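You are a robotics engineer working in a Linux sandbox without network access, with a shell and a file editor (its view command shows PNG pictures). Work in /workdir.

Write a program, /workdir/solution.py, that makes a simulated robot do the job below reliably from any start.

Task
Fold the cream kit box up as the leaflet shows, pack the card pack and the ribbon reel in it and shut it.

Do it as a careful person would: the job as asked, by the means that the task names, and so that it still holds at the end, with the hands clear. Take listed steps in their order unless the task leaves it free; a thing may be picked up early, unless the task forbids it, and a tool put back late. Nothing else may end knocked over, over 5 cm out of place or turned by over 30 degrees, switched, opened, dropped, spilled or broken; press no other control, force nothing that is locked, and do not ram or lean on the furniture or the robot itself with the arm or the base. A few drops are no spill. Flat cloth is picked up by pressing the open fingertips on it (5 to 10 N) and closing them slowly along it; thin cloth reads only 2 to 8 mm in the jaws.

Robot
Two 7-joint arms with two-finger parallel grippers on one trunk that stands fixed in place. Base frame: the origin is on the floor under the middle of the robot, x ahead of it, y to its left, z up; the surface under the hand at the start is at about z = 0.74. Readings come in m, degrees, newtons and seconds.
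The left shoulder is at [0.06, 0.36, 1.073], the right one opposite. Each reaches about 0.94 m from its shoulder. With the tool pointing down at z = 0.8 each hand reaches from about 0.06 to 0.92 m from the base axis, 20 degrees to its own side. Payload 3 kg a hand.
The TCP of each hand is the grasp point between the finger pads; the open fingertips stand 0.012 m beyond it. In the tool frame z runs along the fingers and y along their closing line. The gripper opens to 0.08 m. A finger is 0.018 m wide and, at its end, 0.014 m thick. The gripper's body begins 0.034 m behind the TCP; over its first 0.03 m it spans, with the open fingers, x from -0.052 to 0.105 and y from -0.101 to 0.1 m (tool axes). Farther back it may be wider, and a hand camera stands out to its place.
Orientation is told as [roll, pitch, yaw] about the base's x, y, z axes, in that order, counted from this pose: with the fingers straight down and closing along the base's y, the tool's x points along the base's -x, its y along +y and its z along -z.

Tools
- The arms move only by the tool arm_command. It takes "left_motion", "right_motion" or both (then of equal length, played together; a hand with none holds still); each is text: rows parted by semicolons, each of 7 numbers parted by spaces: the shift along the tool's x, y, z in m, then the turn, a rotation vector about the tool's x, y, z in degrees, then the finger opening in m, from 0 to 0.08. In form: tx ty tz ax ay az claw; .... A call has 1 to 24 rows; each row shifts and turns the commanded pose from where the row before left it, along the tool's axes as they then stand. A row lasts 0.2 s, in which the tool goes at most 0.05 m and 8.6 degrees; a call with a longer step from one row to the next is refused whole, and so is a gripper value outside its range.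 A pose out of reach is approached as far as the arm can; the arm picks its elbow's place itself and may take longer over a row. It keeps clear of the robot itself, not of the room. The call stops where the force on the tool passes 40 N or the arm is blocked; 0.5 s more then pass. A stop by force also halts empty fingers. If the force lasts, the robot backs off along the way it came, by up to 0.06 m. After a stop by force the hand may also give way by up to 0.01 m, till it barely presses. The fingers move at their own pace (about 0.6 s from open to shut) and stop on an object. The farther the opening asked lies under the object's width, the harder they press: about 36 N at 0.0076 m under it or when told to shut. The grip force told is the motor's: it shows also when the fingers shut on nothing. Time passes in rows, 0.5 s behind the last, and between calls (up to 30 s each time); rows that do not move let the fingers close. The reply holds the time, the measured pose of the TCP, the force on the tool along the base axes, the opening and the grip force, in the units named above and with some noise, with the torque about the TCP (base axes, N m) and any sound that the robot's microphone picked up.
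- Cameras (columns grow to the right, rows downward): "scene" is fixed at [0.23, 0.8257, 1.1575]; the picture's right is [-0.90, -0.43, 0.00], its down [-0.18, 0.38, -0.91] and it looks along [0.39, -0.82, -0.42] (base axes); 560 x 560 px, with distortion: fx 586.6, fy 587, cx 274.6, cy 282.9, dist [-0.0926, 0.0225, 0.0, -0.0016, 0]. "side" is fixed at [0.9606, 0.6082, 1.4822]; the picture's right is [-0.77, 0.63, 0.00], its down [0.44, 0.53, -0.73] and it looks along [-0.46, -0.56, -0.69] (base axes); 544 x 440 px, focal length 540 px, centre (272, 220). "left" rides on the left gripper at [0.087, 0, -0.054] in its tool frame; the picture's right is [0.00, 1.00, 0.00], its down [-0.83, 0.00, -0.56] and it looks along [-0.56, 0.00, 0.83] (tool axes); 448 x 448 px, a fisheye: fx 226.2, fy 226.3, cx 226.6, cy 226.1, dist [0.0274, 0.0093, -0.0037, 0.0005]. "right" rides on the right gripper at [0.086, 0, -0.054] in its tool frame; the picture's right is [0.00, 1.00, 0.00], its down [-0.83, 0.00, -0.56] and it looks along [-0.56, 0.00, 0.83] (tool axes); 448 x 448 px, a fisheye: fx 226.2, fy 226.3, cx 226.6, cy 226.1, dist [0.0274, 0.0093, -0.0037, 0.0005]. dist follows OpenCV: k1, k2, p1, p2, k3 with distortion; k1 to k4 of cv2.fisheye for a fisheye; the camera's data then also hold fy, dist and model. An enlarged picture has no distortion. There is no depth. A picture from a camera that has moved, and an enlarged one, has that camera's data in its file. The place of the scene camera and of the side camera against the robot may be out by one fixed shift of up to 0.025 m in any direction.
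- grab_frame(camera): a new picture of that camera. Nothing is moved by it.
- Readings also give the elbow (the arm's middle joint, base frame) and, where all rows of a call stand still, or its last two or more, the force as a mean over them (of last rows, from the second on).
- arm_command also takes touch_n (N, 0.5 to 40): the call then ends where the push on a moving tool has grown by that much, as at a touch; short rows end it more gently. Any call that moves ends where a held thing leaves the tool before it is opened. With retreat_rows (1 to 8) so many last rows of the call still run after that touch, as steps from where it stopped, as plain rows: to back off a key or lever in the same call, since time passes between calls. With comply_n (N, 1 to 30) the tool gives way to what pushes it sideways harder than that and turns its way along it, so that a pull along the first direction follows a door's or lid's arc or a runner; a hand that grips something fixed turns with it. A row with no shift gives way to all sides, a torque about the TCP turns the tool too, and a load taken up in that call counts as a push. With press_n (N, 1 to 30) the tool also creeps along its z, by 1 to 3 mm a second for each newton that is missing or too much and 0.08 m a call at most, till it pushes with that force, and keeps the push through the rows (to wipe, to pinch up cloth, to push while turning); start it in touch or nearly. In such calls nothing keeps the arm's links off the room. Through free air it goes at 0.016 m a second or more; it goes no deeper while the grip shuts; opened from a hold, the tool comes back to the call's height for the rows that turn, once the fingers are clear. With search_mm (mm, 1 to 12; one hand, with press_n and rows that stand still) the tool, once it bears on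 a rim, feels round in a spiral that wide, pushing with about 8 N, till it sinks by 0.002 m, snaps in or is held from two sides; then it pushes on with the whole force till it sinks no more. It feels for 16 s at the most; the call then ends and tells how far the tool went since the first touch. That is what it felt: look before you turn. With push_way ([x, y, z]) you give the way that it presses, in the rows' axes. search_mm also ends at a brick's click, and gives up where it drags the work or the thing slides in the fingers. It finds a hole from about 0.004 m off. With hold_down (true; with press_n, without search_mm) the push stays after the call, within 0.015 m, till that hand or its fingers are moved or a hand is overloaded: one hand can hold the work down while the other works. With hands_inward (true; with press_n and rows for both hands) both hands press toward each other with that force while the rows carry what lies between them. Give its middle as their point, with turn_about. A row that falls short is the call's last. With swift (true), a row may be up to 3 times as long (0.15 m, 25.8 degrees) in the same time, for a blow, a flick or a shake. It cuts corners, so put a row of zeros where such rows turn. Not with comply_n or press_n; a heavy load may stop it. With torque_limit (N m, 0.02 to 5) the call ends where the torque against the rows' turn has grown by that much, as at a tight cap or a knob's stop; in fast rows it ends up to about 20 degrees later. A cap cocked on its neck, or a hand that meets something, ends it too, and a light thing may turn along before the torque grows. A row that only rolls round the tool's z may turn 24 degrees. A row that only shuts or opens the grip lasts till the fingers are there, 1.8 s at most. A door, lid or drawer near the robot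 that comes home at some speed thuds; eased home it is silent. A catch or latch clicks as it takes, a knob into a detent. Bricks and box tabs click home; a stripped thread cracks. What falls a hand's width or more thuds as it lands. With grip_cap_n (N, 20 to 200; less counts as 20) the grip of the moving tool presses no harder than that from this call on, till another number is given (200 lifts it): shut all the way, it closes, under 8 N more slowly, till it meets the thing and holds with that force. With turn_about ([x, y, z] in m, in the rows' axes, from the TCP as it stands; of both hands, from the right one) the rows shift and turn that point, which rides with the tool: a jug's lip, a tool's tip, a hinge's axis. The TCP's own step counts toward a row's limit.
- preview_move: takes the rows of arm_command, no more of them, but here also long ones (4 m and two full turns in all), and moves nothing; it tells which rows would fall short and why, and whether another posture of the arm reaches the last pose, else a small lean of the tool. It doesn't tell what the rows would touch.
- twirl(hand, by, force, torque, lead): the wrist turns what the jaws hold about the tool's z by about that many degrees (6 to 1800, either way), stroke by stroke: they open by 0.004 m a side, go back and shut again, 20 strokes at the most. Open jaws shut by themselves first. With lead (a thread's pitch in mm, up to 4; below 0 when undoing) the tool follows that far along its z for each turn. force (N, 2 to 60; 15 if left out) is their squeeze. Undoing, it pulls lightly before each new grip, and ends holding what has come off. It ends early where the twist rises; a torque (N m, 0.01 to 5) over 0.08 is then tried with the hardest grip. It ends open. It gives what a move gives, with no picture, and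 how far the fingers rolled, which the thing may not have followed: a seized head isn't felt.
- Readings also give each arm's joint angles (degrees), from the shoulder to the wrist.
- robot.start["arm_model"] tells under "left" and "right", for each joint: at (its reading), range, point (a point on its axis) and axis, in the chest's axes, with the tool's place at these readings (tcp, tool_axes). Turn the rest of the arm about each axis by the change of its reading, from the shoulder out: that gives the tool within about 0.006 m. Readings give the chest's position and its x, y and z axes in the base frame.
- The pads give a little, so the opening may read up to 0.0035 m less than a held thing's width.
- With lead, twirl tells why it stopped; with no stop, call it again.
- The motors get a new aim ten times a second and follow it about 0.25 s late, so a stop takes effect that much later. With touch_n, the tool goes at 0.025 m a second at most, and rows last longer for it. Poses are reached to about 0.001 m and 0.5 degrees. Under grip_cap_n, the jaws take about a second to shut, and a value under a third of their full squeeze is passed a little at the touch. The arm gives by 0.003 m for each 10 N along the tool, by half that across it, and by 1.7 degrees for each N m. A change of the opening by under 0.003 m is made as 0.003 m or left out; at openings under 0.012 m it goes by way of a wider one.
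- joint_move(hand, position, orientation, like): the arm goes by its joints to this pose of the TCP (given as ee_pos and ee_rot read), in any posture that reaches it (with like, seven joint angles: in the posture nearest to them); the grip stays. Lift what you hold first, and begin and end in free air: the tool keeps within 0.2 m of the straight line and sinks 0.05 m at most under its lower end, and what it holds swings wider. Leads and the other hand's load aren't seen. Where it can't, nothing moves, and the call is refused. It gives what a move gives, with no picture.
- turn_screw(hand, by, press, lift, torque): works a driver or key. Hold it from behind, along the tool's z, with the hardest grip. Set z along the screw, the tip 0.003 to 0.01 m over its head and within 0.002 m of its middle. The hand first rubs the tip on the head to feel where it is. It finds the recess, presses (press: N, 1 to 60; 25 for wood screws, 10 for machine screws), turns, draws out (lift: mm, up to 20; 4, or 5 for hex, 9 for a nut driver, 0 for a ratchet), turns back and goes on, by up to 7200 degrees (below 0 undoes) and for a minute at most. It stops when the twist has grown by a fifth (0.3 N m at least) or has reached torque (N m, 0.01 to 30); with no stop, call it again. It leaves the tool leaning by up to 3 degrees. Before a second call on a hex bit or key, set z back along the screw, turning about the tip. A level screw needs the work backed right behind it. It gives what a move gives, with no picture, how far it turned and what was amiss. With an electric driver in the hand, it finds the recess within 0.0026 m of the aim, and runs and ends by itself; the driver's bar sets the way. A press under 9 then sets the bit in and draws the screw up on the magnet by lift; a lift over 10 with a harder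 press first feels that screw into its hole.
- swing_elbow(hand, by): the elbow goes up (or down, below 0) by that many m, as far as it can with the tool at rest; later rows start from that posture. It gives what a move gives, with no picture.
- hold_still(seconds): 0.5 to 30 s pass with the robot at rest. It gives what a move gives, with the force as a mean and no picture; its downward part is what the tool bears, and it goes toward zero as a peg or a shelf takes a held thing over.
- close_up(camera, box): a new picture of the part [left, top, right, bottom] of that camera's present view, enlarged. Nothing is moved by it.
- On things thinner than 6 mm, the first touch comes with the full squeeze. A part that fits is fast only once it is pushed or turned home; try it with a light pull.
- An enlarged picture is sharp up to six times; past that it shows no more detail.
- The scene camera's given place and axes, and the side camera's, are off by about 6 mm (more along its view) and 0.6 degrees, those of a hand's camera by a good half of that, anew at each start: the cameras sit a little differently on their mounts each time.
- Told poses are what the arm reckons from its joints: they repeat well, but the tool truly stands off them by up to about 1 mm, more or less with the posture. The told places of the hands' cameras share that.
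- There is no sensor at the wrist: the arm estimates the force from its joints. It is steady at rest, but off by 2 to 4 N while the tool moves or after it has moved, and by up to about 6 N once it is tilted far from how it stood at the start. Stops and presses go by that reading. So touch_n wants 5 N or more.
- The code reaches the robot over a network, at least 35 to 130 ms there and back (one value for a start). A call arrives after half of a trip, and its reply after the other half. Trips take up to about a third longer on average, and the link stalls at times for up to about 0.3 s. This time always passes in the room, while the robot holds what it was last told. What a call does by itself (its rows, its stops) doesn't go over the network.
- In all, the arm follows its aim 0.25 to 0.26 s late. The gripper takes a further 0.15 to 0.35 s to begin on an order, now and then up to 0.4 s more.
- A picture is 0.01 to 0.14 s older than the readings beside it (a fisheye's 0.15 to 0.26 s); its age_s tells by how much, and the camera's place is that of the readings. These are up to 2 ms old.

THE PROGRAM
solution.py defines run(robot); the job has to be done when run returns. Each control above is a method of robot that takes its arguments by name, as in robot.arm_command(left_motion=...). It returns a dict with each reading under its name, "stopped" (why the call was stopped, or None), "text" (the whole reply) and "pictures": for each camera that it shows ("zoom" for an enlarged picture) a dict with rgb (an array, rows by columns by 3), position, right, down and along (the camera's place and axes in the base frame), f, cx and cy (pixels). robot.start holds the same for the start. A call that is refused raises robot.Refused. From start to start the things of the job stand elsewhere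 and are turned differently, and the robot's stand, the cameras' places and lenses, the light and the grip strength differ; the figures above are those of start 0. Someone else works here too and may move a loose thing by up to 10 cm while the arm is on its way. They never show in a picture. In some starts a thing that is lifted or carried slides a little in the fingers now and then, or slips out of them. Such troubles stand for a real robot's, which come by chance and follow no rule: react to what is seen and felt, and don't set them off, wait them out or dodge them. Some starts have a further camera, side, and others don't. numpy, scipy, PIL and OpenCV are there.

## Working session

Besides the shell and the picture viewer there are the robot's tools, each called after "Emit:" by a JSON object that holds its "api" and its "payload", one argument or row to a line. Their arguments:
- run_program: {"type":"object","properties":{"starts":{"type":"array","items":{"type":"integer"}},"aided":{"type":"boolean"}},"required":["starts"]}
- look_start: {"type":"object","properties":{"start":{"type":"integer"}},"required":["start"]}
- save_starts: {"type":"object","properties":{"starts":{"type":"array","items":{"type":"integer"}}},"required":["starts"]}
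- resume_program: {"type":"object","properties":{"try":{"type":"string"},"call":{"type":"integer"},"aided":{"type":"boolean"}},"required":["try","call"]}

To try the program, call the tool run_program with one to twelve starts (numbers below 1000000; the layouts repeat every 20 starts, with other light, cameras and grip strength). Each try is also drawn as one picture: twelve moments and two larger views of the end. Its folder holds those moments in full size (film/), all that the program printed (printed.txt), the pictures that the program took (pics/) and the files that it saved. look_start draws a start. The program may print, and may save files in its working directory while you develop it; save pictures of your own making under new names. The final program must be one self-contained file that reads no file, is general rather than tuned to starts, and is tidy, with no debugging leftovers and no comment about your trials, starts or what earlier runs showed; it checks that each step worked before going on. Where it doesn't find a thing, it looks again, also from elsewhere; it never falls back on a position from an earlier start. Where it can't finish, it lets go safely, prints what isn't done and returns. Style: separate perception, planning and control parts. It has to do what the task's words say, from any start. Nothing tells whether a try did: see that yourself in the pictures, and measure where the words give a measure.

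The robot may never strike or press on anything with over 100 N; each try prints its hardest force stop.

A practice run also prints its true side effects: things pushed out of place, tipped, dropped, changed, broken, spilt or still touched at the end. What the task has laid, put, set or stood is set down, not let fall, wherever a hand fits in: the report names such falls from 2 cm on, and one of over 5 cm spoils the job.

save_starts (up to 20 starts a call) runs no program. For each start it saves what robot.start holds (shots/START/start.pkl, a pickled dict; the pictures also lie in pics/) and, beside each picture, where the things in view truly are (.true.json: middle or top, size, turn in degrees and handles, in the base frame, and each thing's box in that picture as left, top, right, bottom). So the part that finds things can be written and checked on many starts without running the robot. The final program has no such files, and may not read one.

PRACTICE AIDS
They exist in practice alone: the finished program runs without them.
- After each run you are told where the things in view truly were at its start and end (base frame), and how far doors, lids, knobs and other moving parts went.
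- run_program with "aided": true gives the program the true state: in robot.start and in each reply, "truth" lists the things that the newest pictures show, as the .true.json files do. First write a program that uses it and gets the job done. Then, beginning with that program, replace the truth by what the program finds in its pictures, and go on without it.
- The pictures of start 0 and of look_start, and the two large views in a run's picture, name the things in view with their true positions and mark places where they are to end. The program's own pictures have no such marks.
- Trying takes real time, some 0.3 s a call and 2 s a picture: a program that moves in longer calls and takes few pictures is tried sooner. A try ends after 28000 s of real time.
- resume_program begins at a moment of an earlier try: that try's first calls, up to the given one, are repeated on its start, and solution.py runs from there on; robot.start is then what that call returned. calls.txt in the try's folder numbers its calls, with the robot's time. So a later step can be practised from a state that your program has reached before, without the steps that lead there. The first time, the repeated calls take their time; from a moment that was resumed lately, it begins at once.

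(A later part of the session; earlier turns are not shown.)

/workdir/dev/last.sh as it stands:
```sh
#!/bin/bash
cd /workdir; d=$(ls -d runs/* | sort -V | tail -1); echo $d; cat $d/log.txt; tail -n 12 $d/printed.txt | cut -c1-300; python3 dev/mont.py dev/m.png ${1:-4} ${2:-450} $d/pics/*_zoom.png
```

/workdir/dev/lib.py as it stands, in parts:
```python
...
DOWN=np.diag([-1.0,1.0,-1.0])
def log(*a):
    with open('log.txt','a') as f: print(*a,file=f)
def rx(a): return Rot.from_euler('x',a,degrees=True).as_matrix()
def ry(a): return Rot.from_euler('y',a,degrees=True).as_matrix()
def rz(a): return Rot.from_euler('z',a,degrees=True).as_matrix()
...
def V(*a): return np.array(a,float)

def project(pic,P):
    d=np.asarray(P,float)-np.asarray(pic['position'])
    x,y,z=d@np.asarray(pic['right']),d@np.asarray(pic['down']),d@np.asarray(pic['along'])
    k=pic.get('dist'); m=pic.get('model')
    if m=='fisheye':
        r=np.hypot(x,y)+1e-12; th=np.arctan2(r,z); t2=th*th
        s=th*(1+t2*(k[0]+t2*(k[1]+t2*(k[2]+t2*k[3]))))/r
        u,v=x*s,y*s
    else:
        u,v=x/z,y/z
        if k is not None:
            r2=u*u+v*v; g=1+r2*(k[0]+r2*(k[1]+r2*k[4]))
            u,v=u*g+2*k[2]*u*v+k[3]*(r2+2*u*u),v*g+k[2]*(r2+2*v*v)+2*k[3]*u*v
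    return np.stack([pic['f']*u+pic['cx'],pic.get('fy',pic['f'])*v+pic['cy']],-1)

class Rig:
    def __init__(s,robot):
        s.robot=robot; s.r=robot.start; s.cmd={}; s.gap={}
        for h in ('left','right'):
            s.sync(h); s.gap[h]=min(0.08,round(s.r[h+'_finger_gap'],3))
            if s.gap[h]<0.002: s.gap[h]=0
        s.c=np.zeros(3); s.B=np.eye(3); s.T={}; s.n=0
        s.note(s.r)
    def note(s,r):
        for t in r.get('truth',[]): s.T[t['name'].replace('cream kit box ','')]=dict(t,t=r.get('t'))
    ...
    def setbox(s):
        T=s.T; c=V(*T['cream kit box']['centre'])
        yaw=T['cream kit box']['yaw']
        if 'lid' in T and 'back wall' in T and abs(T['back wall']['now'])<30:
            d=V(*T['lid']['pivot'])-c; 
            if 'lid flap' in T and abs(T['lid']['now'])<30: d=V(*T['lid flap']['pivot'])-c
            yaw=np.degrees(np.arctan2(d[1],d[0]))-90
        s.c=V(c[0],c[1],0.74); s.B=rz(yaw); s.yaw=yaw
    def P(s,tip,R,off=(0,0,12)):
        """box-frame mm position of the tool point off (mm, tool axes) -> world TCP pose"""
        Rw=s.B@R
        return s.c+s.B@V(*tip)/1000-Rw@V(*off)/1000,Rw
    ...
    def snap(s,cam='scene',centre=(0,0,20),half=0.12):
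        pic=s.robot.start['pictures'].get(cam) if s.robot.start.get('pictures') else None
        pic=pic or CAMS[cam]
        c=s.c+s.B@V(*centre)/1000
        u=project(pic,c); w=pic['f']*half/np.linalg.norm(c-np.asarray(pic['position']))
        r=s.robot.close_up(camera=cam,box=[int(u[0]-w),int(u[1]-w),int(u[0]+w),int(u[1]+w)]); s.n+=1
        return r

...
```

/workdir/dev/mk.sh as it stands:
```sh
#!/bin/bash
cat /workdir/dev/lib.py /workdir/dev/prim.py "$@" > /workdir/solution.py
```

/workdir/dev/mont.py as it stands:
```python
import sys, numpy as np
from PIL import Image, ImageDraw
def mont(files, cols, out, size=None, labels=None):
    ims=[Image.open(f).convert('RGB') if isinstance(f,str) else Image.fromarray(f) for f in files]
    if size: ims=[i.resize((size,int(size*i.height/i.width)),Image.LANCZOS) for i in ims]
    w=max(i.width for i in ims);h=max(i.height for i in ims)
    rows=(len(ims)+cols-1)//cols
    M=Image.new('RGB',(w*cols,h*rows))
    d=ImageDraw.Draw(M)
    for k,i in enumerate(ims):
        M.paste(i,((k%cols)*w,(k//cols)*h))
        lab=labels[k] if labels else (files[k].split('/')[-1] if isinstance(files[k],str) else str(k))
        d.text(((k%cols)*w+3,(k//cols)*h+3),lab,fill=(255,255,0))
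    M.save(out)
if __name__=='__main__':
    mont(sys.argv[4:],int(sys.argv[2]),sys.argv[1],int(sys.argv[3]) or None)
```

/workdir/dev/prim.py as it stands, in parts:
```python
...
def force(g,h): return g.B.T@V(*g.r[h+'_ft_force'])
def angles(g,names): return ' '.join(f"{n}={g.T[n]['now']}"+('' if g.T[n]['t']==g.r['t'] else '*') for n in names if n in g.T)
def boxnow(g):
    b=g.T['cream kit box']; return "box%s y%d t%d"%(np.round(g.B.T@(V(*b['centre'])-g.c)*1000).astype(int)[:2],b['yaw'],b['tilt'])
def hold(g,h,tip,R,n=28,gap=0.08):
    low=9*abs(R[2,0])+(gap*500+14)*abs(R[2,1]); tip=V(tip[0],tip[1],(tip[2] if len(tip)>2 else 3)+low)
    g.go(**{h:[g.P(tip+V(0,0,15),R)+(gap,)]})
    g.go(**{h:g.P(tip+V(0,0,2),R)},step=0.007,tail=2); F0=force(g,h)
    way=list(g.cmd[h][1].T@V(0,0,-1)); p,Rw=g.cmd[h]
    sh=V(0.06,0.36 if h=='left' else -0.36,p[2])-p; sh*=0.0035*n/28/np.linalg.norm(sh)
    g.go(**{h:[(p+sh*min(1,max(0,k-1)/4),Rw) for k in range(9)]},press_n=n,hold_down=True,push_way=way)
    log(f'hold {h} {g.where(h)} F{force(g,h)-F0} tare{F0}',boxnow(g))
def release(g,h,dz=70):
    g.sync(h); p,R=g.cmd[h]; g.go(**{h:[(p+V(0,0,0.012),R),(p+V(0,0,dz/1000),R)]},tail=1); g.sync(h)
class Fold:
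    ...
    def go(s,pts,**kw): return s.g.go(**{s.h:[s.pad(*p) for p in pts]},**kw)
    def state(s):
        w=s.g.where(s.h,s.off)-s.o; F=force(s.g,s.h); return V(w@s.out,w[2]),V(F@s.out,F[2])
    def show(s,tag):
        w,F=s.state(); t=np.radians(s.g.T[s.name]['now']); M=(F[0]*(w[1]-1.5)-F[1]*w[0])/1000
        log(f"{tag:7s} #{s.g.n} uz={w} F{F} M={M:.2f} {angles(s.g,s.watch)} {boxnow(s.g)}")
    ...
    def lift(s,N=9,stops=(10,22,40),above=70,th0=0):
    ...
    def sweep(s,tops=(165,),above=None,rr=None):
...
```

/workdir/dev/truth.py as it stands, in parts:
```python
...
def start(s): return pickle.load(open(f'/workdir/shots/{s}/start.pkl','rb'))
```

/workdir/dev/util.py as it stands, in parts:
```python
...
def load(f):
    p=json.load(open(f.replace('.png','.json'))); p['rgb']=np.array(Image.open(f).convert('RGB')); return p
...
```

```bash
cd /workdir; bash dev/last.sh 3 450 | cut -c1-150
```

```text
runs/016_start16
hold left [ 0.2 46.4  7.9] F[ 3.5 -3.7 30.8] tare[-1.5  2.8 -0.8] box[0 0] y4 t0
h1         #4 t=8 L [ 0.2 46.4  7.9] e[0. 0. 0.] F[ 1.9 -0.8 30. ] box[0 0 1] y4 t0
--- lift right side
down    #6 uz=[56.   0.5] F[0.6 2.8] M=-0.16 right side=0.1 box[0 0] y4 t0
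in      #11 uz=[50.   0.4] F[12.1  3.9] M=-0.21 right side=0.0 box[-2  1] y3 t0
up 7    #12 uz=[48.5  3.1] F[ 8.6 -0.4] M=0.03 right side=3.2 box[-3  1] y3 t0
up 14   #13 uz=[46.8  9.1] F[11.1 -2.5] M=0.20 right side=9.8 box[-4  1] y3 t0
up 20   #14 uz=[45.  15.1] F[12.3 -2. ] M=0.26 right side=16.4 box[-4  1] y3 t0
up 25   #15 uz=[43.3 19.8] F[11.1  1.5] M=0.14 right side=21.9 box[-5  1] y3 t0
rel     #16 uz=[58.1 18.8] F[ 0.8 -0.8] M=0.06 right side=5.2 box[-5  1] y3 t0
--- lift right side
down    #18 uz=[56.2  0.5] F[-1.6  2.6] M=-0.14 right side=5.2 box[1 0] y3 t0
in      #20 uz=[52.8  0.4] F[6.8 3.5] M=-0.19 right side=6.3 box[1 0] y3 t0
up 12   #21 uz=[52.1  6.3] F[ 4.9 -0.3] M=0.04 right side=12.3 box[1 0] y3 t0
up 20   #22 uz=[50.1 12.9] F[ 8.  -1.9] M=0.19 right side=19.9 box[0 0] y3 t0
up 28   #23 uz=[47.4 19.3] F[ 5.4 -4.5] M=0.31 right side=27.4 box[0 0] y3 t0
up 36   #24 uz=[43.5 26.2] F[ 4.  -0.3] M=0.11 right side=36.3 box[0 0] y3 t0
up 44   #25 uz=[38.5 32.3] F[7.5 0.5] M=0.21 right side=44.8 box[0 0] y3 t0
up 52   #26 uz=[33.6 37.2] F[ 4.1 -0.1] M=0.15 right side=52.2 box[0 0] y3 t0
up 60   #27 uz=[27.3 41.7] F[ 3.4 -0.9] M=0.16 right side=60.7 box[0 0] y3 t0
rel     #28 uz=[57.9 41.2] F[-2.   1.3] M=-0.15 right side=27.9 box[0 0] y3 t0
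--- lift left side
down    #32 uz=[55.1  0.8] F[-0.1  4.3] M=-0.24 left side=0.1 box[0 0] y3 t0
in      #35 uz=[52.3  0.4] F[11.5  6.8] M=-0.37 left side=0.1 box[0 0] y3 t0
up 7    #36 uz=[50.1  3.7] F[ 8.  -2.2] M=0.13 left side=3.6 box[2 1] y4 t0
up 14   #37 uz=[48.3  9.1] F[ 9.4 -2.5] M=0.19 left side=9.7 box[3 1] y4 t0
up 20   #38 uz=[46.5 14.3] F[ 9.  -1.8] M=0.20 left side=15.3 box[3 1] y4 t0
up 25   #39 uz=[44.3 18. ] F[11.1  2.1] M=0.09 left side=19.3 box[4 1] y4 t0
rel     #40 uz=[56.7 17.4] F[ 0.6 -1. ] M=0.07 left side=3.7 box[4 1] y4 t0
--- lift left side
down    #42 uz=[54.8  0.4] F[2.2 3.3] M=-0.18 left side=3.7 box[0 0] y4 t0
in      #45 uz=[52.1  0.3] F[12.7  7.7] M=-0.42 left side=3.5 box[0 0] y4 t0
up 12   #46 uz=[51.1  4. ] F[9.8 0. ] M=0.02 left side=7.6 box[1 0] y4 t0
up 20   #47 uz=[49.2 12.4] F[ 8.  -1.7] M=0.17 left side=16.7 box[1 1] y4 t0
up 28   #48 uz=[47.  19.1] F[ 5.6 -2.2] M=0.20 left side=24.5 box[1 1] y4 t0
up 36   #49 uz=[43.3 26.3] F[5.7 0.3] M=0.13 left side=33.1 box[1 1] y4 t0
up 44   #50 uz=[38.4 32.8] F[6.8 0.8] M=0.18 left side=42.1 box[1 1] y4 t0
up 52   #51 uz=[33.6 37.8] F[ 4.1 -2. ] M=0.22 left side=49.5 box[1 1] y4 t0
up 60   #52 uz=[27.2 42.9] F[3.3 0.2] M=0.13 left side=58.5 box[1 1] y4 t0
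rel     #53 uz=[57.3 42.4] F[-1.  -1.3] M=0.03 left side=26.6 box[1 0] y4 t0
hold left [  0.6 155.1   7.8] F[ 2.9 -5.  30.9] tare[-0.1  2.3 -0.3] box[0 0] y4 t0
h3         #58 t=94 L [  0.6 155.1   7.8] e[0. 0. 0.] F[ 2.7 -2.7 30.6] box[0 0 2] y4 t0
--- sweep left side
60      #61 uz=[29.2 41.7] F[ 2.9 -1.5] M=0.16 left side=57.1 lid=1.1 box[0 0] y4 t0
90      #62 uz=[ 1.8 42.1] F[4.2 2.6] M=0.17 left side=88.6 lid=0.1 box[0 0] y4 t0
o120    #63 uz=[-19.1  39. ] F[ 4.3 -0.2] M=0.16 left side=118.5 lid=0.5 box[0 0] y4 t0
rel     #64 uz=[42.3 41.9] F[0.6 2. ] M=-0.06 left side=61.0 lid=0.1 box[0 0] y4 t0
o140    #65 uz=[-31.   30.7] F[6.3 5.3] M=0.35 left side=137.6 lid=0.1 box[0 0] y4 t0
rel     #66 uz=[41.9 42.1] F[-1.2  1.7] M=-0.12 left side=71.2 lid=0.1 box[0 0] y4 t0
o155    #67 uz=[-34.2  27.4] F[12.7 15.5] M=0.86 left side=142.9 lid=0.0 box[1 1] y5 t0
rel     #68 uz=[42.1 41.8] F[-0.2 -1.4] M=0.05 left side=77.7 lid=0.1 box[1 1] y5 t0
ABORT stopped in row 13 (right hand): the force on the tool passed its limit at 41 N (the readings are from after the stop); the commanded pose is now
abort      #69 t=123 L [  3.4 157.4   8.2] e[1.6 2.3 0.4] F[-0.9  2.6  4.4] R [-10.4  50.8  29.6] e[-4.1  0.8 15.7] F[-2.4 -1.3  7.4] box[8 2 1] y5 t0
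```

```bash
cd /workdir; python3 - <<'E'
s=open('dev/prim.py').read()
s=s.replace("w,F=s.state(); t=np.radians(s.g.T[s.name]['now']); M=","w,F=s.state(); M=")
s+='''
def ear(g,h,sx,sy,yaw,gaps=(16,),z=24,rho=42):
    name=('left ' if sx<0 else 'right ')+('front' if sy<0 else 'back')+' ear'; side=('left' if sx<0 else 'right')+' side'
    R=rz(yaw)@DOWN; k=-sx*np.sign(R[0,1])
    def B(a,zz=z,gap=80):
        a=np.radians(a); return g.P((sx*(89-rho*np.sin(a)),sy*(63.3+rho*np.cos(a)),zz),R,(0,k*(gap/2+7),12))+(gap/1000,)
    def show(tag): log(f"{tag:7s} #{g.n} F{force(g,h)} gap={g.r[h+'_finger_gap']*1000:.1f} grip={g.r[h+'_gripper_force']} {angles(g,[name,side])} {boxnow(g)}")
    log('--- ear',name)
    g.go(**{h:[B(-45,75),B(-45)]},step=0.02)
    g.go(**{h:[B(a) for a in range(-35,71,10)]},tail=2); show('70')
    g.go(**{h:[B(a) for a in range(80,131,10)]},tail=2); show('130')
    for gap in gaps:
        g.go(**{h:g.P((sx*(88.5-gap/2),sy*28,z),R)+(gap/1000,)},step=0.005,tail=4); show(f'gap{gap}')
    g.go(**{h:B(130)},step=0.005,tail=2)
    g.go(**{h:[B(a) for a in range(115,39,-15)]+[B(40,75)]},tail=1); show('rel')
'''
open('dev/prim.py','w').write(s)
E
cat > dev/st.py <<'E'
def sides(g):
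    RL=rx(-37)@rz(90)@DOWN
    g.go(left=g.P((0,140,120),RL)+(0.08,),right=g.P((60,-120,160),rz(90)@DOWN)+(0.08,))
    hold(g,'left',(0,47),RL,30); g.show('h1'); g.setbox()
    for sx,name in ((1,'right side'),(-1,'left side')):
        f=Fold(g,'right',name,(sx*86.5,-53),(sx,0),90,53); f.lift(N=11,stops=(7,14,20,25)); g.setbox()
        f.lift(N=7,stops=(16,30,44,60),above=0,th0=4)
        f.go([(58,65)]); g.go(right=g.P((0 if sx>0 else -100,-95,65),f.R)); g.setbox()
    release(g,'left',20); g.setbox()
    hold(g,'left',(0,155),RL,30); g.show('h3'); g.setbox()
    Fold(g,'right','left side',(-86.5,40),(-1,0),90,53,watch=['left front ear']).sweep((155,),70); g.show('sweepL')
    g.setbox()
    Fold(g,'right','right side',(86.5,40),(1,0),90,53,watch=['right front ear']).sweep((155,),90); g.show('sweepR')
    g.setbox()
def ears(g):
    ear(g,'right',1,-1,90,(24,16,10)); g.setbox(); g.show('earRF')
    ear(g,'right',-1,-1,90,(16,)); g.setbox(); g.show('earLF')
    g.snap('scene',(0,0,40),0.17); g.snap('side',(0,0,40),0.17)
E
cat > dev/e10.py <<'E'
def run(robot):
    g=Rig(robot); g.setbox()
    sides(g); log('=== ears at',g.n); ears(g)
E
sed -i 's#prim.py "$@"#prim.py /workdir/dev/st.py "$@"#' dev/mk.sh; bash dev/mk.sh dev/e10.py;  python3 dev/dry.py 16
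```

```text
h1           t=8 hands(77, 'cam', 'block') arms(115, 'w6', 'block') lim(27, 'r', 4) err0
h3           t=68 hands(24, 'cam', 'pilot') arms(32, 'w6', 'w6') lim(30, 'r', 4) err0
sweepL       t=82 hands(22, 'cam', 'block') arms(39, 'cam', 'l7') lim(33, 'r', 4) err0
sweepR       t=96 hands(22, 'cam', 'block') arms(39, 'cam', 'l7') lim(42, 'r', 2) err0
earRF        t=114 hands(74, 'stalk', 'block') arms(109, 'w6', 'w6') lim(47, 'r', 2) err0
earLF        t=129 hands(74, 'stalk', 'block') arms(116, 'cam', 'l7') lim(22, 'r', 4) err0
```

Emit:
{"api": "run_program", "payload": {
  "starts": [16],
  "aided": true
}}

```text
start 16: the program ran to its end; ended at 122 s after 73 calls; force stops 1, the hardest at 40 N; side effects: kitbox lid is still touched; kitbox right front ear is still touched; picture: runs/017_start16/film.png
truly, at the start (base frame, m): cream kit box middle [0.537, 0.017, 0.741], turned 4.0 degrees; card pack middle [0.539, -0.259, 0.756], turned -85.0 degrees; cream kit box inside top [0.536, 0.019, 0.743], turned 4.0 degrees; ribbon reel middle [0.669, -0.255, 0.756], turned -88.0 degrees; cream kit box right back ear middle [0.643, 0.117, 0.741], turned to 0.0 degrees (shut 90.0, open 0.0); cream kit box right lid wing middle [0.625, 0.208, 0.741], turned to 0.0 degrees (shut 90.0, open 0.0); cream kit box right side middle [0.649, 0.025, 0.741], turned to -0.0 degrees (shut 90.0, open 0.0); cream kit box back wall middle [0.53, 0.11, 0.741], turned to -0.0 degrees (shut 90.0, open 0.0); cream kit box lid middle [0.524, 0.198, 0.741], turned to -0.0 degrees (shut 90.0, open 0.0); leaflet middle [0.888, -0.013, 0.873], turned -93.0 degrees; cream kit box right front ear middle [0.656, -0.067, 0.741], turned to -0.0 degrees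 (shut 90.0, open 0.0); cream kit box lid flap middle [0.519, 0.281, 0.741], turned to 0.0 degrees (shut 90.0, open 0.0); goods board middle [0.609, -0.257, 0.744], turned -88.0 degrees; cream kit box left back ear middle [0.417, 0.102, 0.741], turned to 0.0 degrees (shut 90.0, open 0.0); cream kit box front wall middle [0.543, -0.076, 0.741], turned to -0.0 degrees (shut 90.0, open 0.0); cream kit box left lid wing middle [0.423, 0.194, 0.741], turned to 0.0 degrees (shut 90.0, open 0.0)
truly, at the end (base frame, m): cream kit box middle [0.511, 0.041, 0.742], turned -1.0 degrees; card pack middle [0.539, -0.259, 0.756], turned -85.0 degrees; cream kit box inside top [0.511, 0.043, 0.744], turned -1.0 degrees; ribbon reel middle [0.669, -0.255, 0.756], turned -88.0 degrees; cream kit box lid middle [0.513, 0.222, 0.741], turned to 0.0 degrees (shut 90.0, open 0.0); cream kit box back wall middle [0.512, 0.134, 0.741], turned to 0.8 degrees (shut 90.0, open 0.0); cream kit box right front ear middle [0.583, -0.048, 0.771], turned to 29.7 degrees (shut 90.0, open 0.0); cream kit box right back ear middle [0.601, 0.133, 0.768], turned to -0.9 degrees (shut 90.0, open 0.0); cream kit box right lid wing middle [0.615, 0.224, 0.742], turned to 0.4 degrees (shut 90.0, open 0.0); cream kit box right side middle [0.599, 0.04, 0.769], turned to 85.9 degrees (shut 90.0, open 0.0); cream kit box lid flap middle [0.515, 0.306, 0.742], turned to 0.2 degrees (shut 90.0, open 0.0); cream kit box left lid wing middle [0.412, 0.227, 0.742], turned to 0.4 degrees (shut 90.0, open 0.0); cream kit box left back ear middle [0.418, 0.135, 0.767], turned to -0.6 degrees (shut 90.0, open 0.0); cream kit box front wall middle [0.509, -0.052, 0.743], turned to -2.4 degrees (shut 90.0, open 0.0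); cream kit box wall top middle [0.509, -0.082, 0.742], turned to 0.6 degrees (shut 90.0, open 0.0); cream kit box inner wall middle [0.509, -0.112, 0.742], turned to 0.8 degrees (shut 90.0, open 0.0)
truly, parts that move: cream kit box right back ear turns from 90 (shut) to 0 (open) degrees: 0 at the start, -6.7 to 0.2 on the way, -0.9 at the end; cream kit box right lid wing turns from 90 (shut) to 0 (open) degrees: 0 at the start, 0 to 0.4 on the way, 0.4 at the end; cream kit box right side turns from 90 (shut) to 0 (open) degrees: -0 at the start, -0 to 140.7 on the way, 85.9 at the end; cream kit box back wall turns from 90 (shut) to 0 (open) degrees: -0 at the start, -1.2 to 1.8 on the way, 0.8 at the end; cream kit box lid turns from 90 (shut) to 0 (open) degrees: -0 at the start, -0.3 to 2.5 on the way, 0 at the end; cream kit box right front ear turns from 90 (shut) to 0 (open) degrees: -0 at the start, -6.7 to 39 on the way, 29.7 at the end; cream kit box lid flap turns from 90 (shut) to 0 (open) degrees: 0 at the start, 0 to 0.2 on the way, 0.2 at the end; cream kit box left back ear turns from 90 (shut) to 0 (open) degrees: 0 at the start, -9.8 to 0.2 on the way, -0.6 at the end
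```

```bash
cd /workdir; bash dev/last.sh 2 600 | cut -c1-150 | sed -n '/sweep left/,$p'
```

```text
--- sweep left side
60      #57 uz=[29.1 40.9] F[ 4.5 -1.8] M=0.23 left side=57.3 left front ear=-0.0 box[0 0] y4 t0
90      #58 uz=[ 0.8 42.9] F[5.4 0. ] M=0.22 left side=90.1 left front ear=-0.0 box[0 0] y4 t0
o155    #59 uz=[-35.1  28. ] F[16.  15.2] M=0.96 left side=142.8 left front ear=-9.8 box[1 1] y5 t0
rel     #60 uz=[41.5 42.6] F[0.6 0.6] M=-0.00 left side=74.3 left front ear=-0.7 box[1 1] y5 t0
sweepL     #61 t=100 R [-88.5  40.   91.9] e[ 1.1  0.  -0.3] F[ 1.1 -1.2 -1.9] box[1 1 2] y5 t0
--- sweep right side
60      #64 uz=[31.6 41.9] F[ 3.4 -0.8] M=0.16 right side=54.8 right front ear=0.0 box[0 0] y5 t0
90      #65 uz=[ 3.5 42.6] F[3.  1.6] M=0.12 right side=87.3 right front ear=0.0 box[0 0] y5 t0
o155    #66 uz=[-31.6  28.4] F[ 7.1 11.2] M=0.55 right side=140.7 right front ear=-6.7 box[0 0] y5 t0
rel     #67 uz=[44.1 43.1] F[ 0.7 -0.7] M=0.06 right side=73.3 right front ear=-0.7 box[0 0] y5 t0
sweepR     #68 t=115 R [90.4 39.7 93. ] e[ 0.9 -0.3  0.8] F[-0.5  0.  -0.5] box[0 0 2] y5 t0
=== ears at 68
--- ear right front ear
70      #70 F[  8.8 -22.7   9.1] gap=78.8 grip=0.0 right front ear=39.0 right side=112.0 box[-4  2] y4 t4
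ABORT stopped in row 4 (right hand): the force on the tool passed its limit at 40 N (the readings are from after the stop); the commanded pose is now 
abort      #71 t=122 L [  0.4 162.3   8.3] e[-1.2  8.4  0.6] F[-0.5  4.7  3.7] R [101.1 -80.9  30.2] e[ -2.4 -44.5   6.2] F[-1.3 -0.9 -0.5] box[-24  2
```

```bash
cd /workdir; sed -n '66,70p' runs/017_start16/calls.txt | cut -c1-100; python3 - <<'E'
s=open('dev/prim.py').read()
s=s[:s.index("def ear(")]+'''
def ear(g,h,sx,sy,tops=(165,),lean=12,w=12,rho=42):
    name=('left ' if sx<0 else 'right ')+('front' if sy<0 else 'back')+' ear'; side=('left' if sx<0 else 'right')+' side'
    L=ry(sx*lean); R=L@rz(0 if sx>0 else 180)@DOWN
    def B(al,ww=w):
        t=np.radians(al); c,s=np.cos(t),np.sin(t); hh=9*abs(c)+14*abs(s)+1.5
        a,b=rho*s-hh*c,rho*c+hh*s
        if al<0: a,b=-10.5+al*0.7,rho
        return g.P(V(sx*86.5,sy*63.3,1.5)+L@V(-sx*a,sy*b,ww),R)+(0.0,)
    def show(tag): log(f"{tag:7s} #{g.n} F{force(g,h)} {angles(g,[name,side])} {boxnow(g)}")
    log('--- ear',name)
    if sx<0: g.go(**{h:g.P((0,sy*110,90),rz(90 if h=='right' else -90)@DOWN)+(0.0,)})
    g.go(**{h:[B(-14,75),B(-14,w+2)]},step=0.02)
    g.go(**{h:[B(a) for a in range(0,41,10)]},tail=2); show('40')
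    g.go(**{h:[B(a) for a in range(50,91,10)]},tail=2); show('90')
    for t in tops:
        g.go(**{h:[B(a) for a in np.linspace(100,t,7)]},tail=2); show(f'{t}')
        g.go(**{h:[B(a) for a in np.linspace(t,60,7)]},tail=2); show('rel')
    g.go(**{h:B(60,75)})
'''
open('dev/prim.py','w').write(s)
s=open('dev/st.py').read()
s=s.replace("ear(g,'right',1,-1,90,(24,16,10))","ear(g,'right',1,-1,(140,155,165,175))").replace("ear(g,'right',-1,-1,90,(16,))","ear(g,'right',-1,-1,(168,))")
open('dev/st.py','w').write(s)
s=open('dev/lib.py').read()
s=s.replace("pic=s.robot.start['pictures'].get(cam) if s.robot.start.get('pictures') else None\n        pic=pic or CAMS[cam]","pic=CAMS[cam]")
import json
C={c:{k:v for k,v in json.load(open(f'shots/16/pics/000_{c}.json')).items() if k in('position','right','down','along','f','fy','cx','cy','dist','model')} for c in('scene','side')}
s=s.replace("class Rig:","CAMS="+repr(C)+"\nclass Rig:")
open('dev/lib.py','w').write(s)
E
cat > dev/e10.py <<'E'
def run(robot):
    g=Rig(robot); g.setbox(); g.n=68
    ears(g)
E
bash dev/mk.sh dev/e10.py
```

```text
66 111.0 s arm_command
67 113.8 s arm_command
68 114.8 s arm_command
69 117.5 s arm_command
70 120.7 s arm_command
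```

Emit:
{"api": "resume_program", "payload": {
  "try": "017_start16",
  "call": 68,
  "aided": true
}}

```text
start 16: the program ran to its end; ended at 124 s after 6 calls; force stops 1, the hardest at 40 N; side effects: kitbox lid is still touched; kitbox right front ear is still touched; picture: runs/018_start16/film.png
truly, at the start (base frame, m): cream kit box middle [0.537, 0.017, 0.741], turned 4.0 degrees; card pack middle [0.539, -0.259, 0.756], turned -85.0 degrees; cream kit box inside top [0.536, 0.019, 0.743], turned 4.0 degrees; ribbon reel middle [0.669, -0.255, 0.756], turned -88.0 degrees; cream kit box right back ear middle [0.643, 0.117, 0.741], turned to 0.0 degrees (shut 90.0, open 0.0); cream kit box right lid wing middle [0.625, 0.208, 0.741], turned to 0.0 degrees (shut 90.0, open 0.0); cream kit box right side middle [0.649, 0.025, 0.741], turned to -0.0 degrees (shut 90.0, open 0.0); cream kit box back wall middle [0.53, 0.11, 0.741], turned to -0.0 degrees (shut 90.0, open 0.0); cream kit box lid middle [0.524, 0.198, 0.741], turned to -0.0 degrees (shut 90.0, open 0.0); leaflet middle [0.888, -0.013, 0.873], turned -93.0 degrees; cream kit box right front ear middle [0.656, -0.067, 0.741], turned to -0.0 degrees (shut 90.0, open 0.0); cream kit box lid flap middle [0.519, 0.281, 0.741], turned to 0.0 degrees (shut 90.0, open 0.0); goods board middle [0.609, -0.257, 0.744], turned -88.0 degrees; cream kit box left back ear middle [0.417, 0.102, 0.741], turned to 0.0 degrees (shut 90.0, open 0.0); cream kit box front wall middle [0.543, -0.076, 0.741], turned to -0.0 degrees (shut 90.0, open 0.0); cream kit box left lid wing middle [0.423, 0.194, 0.741], turned to 0.0 degrees (shut 90.0, open 0.0)
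truly, at the end (base frame, m): cream kit box middle [0.514, 0.042, 0.743], turned 0.0 degrees; card pack middle [0.539, -0.259, 0.756], turned -85.0 degrees; cream kit box inside top [0.514, 0.044, 0.744], turned 0.0 degrees; ribbon reel middle [0.669, -0.255, 0.756], turned -88.0 degrees; cream kit box right front ear middle [0.586, -0.043, 0.773], turned to 38.3 degrees (shut 90.0, open 0.0); cream kit box lid middle [0.512, 0.223, 0.741], turned to 0.1 degrees (shut 90.0, open 0.0); cream kit box back wall middle [0.513, 0.135, 0.742], turned to 1.1 degrees (shut 90.0, open 0.0); cream kit box front wall middle [0.514, -0.051, 0.743], turned to -3.5 degrees (shut 90.0, open 0.0); cream kit box right back ear middle [0.604, 0.136, 0.767], turned to -1.0 degrees (shut 90.0, open 0.0); cream kit box wall top middle [0.514, -0.081, 0.742], turned to 1.1 degrees (shut 90.0, open 0.0); cream kit box right lid wing middle [0.614, 0.227, 0.742], turned to 0.4 degrees (shut 90.0, open 0.0); cream kit box right side middle [0.604, 0.043, 0.769], turned to 82.3 degrees (shut 90.0, open 0.0); cream kit box inner wall middle [0.515, -0.11, 0.742], turned to 1.1 degrees (shut 90.0, open 0.0); cream kit box left back ear middle [0.419, 0.134, 0.766], turned to -0.6 degrees (shut 90.0, open 0.0); cream kit box lid flap middle [0.512, 0.307, 0.742], turned to 0.1 degrees (shut 90.0, open 0.0); cream kit box left lid wing middle [0.411, 0.226, 0.742], turned to 0.5 degrees (shut 90.0, open 0.0)
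truly, parts that move: cream kit box right back ear turns from 90 (shut) to 0 (open) degrees: 0 at the start, -6.7 to 0.2 on the way, -1 at the end; cream kit box right lid wing turns from 90 (shut) to 0 (open) degrees: 0 at the start, 0 to 0.4 on the way, 0.4 at the end; cream kit box right side turns from 90 (shut) to 0 (open) degrees: -0 at the start, -0 to 140.7 on the way, 82.3 at the end; cream kit box back wall turns from 90 (shut) to 0 (open) degrees: -0 at the start, -1.2 to 2.2 on the way, 1.1 at the end; cream kit box lid turns from 90 (shut) to 0 (open) degrees: -0 at the start, -0.3 to 4 on the way, 0.1 at the end; cream kit box right front ear turns from 90 (shut) to 0 (open) degrees: -0 at the start, -6.7 to 62.6 on the way, 38.3 at the end; cream kit box lid flap turns from 90 (shut) to 0 (open) degrees: 0 at the start, 0 to 0.1 on the way, 0.1 at the end; cream kit box left back ear turns from 90 (shut) to 0 (open) degrees: 0 at the start, -9.8 to 0.2 on the way, -0.6 at the end
```

```bash
cd /workdir; bash dev/last.sh 2 600 | cut -c1-150
```

```text
runs/018_start16
--- ear right front ear
40      #70 F[ 1.  -4.  -0.3] right front ear=34.4 right side=92.0 box[0 0] y5 t1
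90      #71 F[  7.2 -29.4   7.9] right front ear=62.6 right side=101.1 box[-5  4] y4 t6
ABORT stopped in row 3 (right hand): the force on the tool passed its limit at 40 N (the readings are from after the stop); the commanded pose is now 
abort      #72 t=124 L [  0.5 160.    8.2] e[-1.2  5.5  0.4] F[-1.6  4.6  3.3] R [ 52.4 -85.7  27.5] e[  2.9 -43.8   5.8] F[-0.1 -1.3  1.3] box[-21  2
```

```bash
cd /workdir; python3 dev/mont.py dev/m.png 2 640 runs/018_start16/pics/*_zoom.png; ls runs/018_start16/film
```

```text
00_0s.png
01_12s.png
02_24s.png
03_36s.png
04_47s.png
05_59s.png
06_64s.png
07_76s.png
08_88s.png
09_99s.png
10_114s.png
11_124s.png
```

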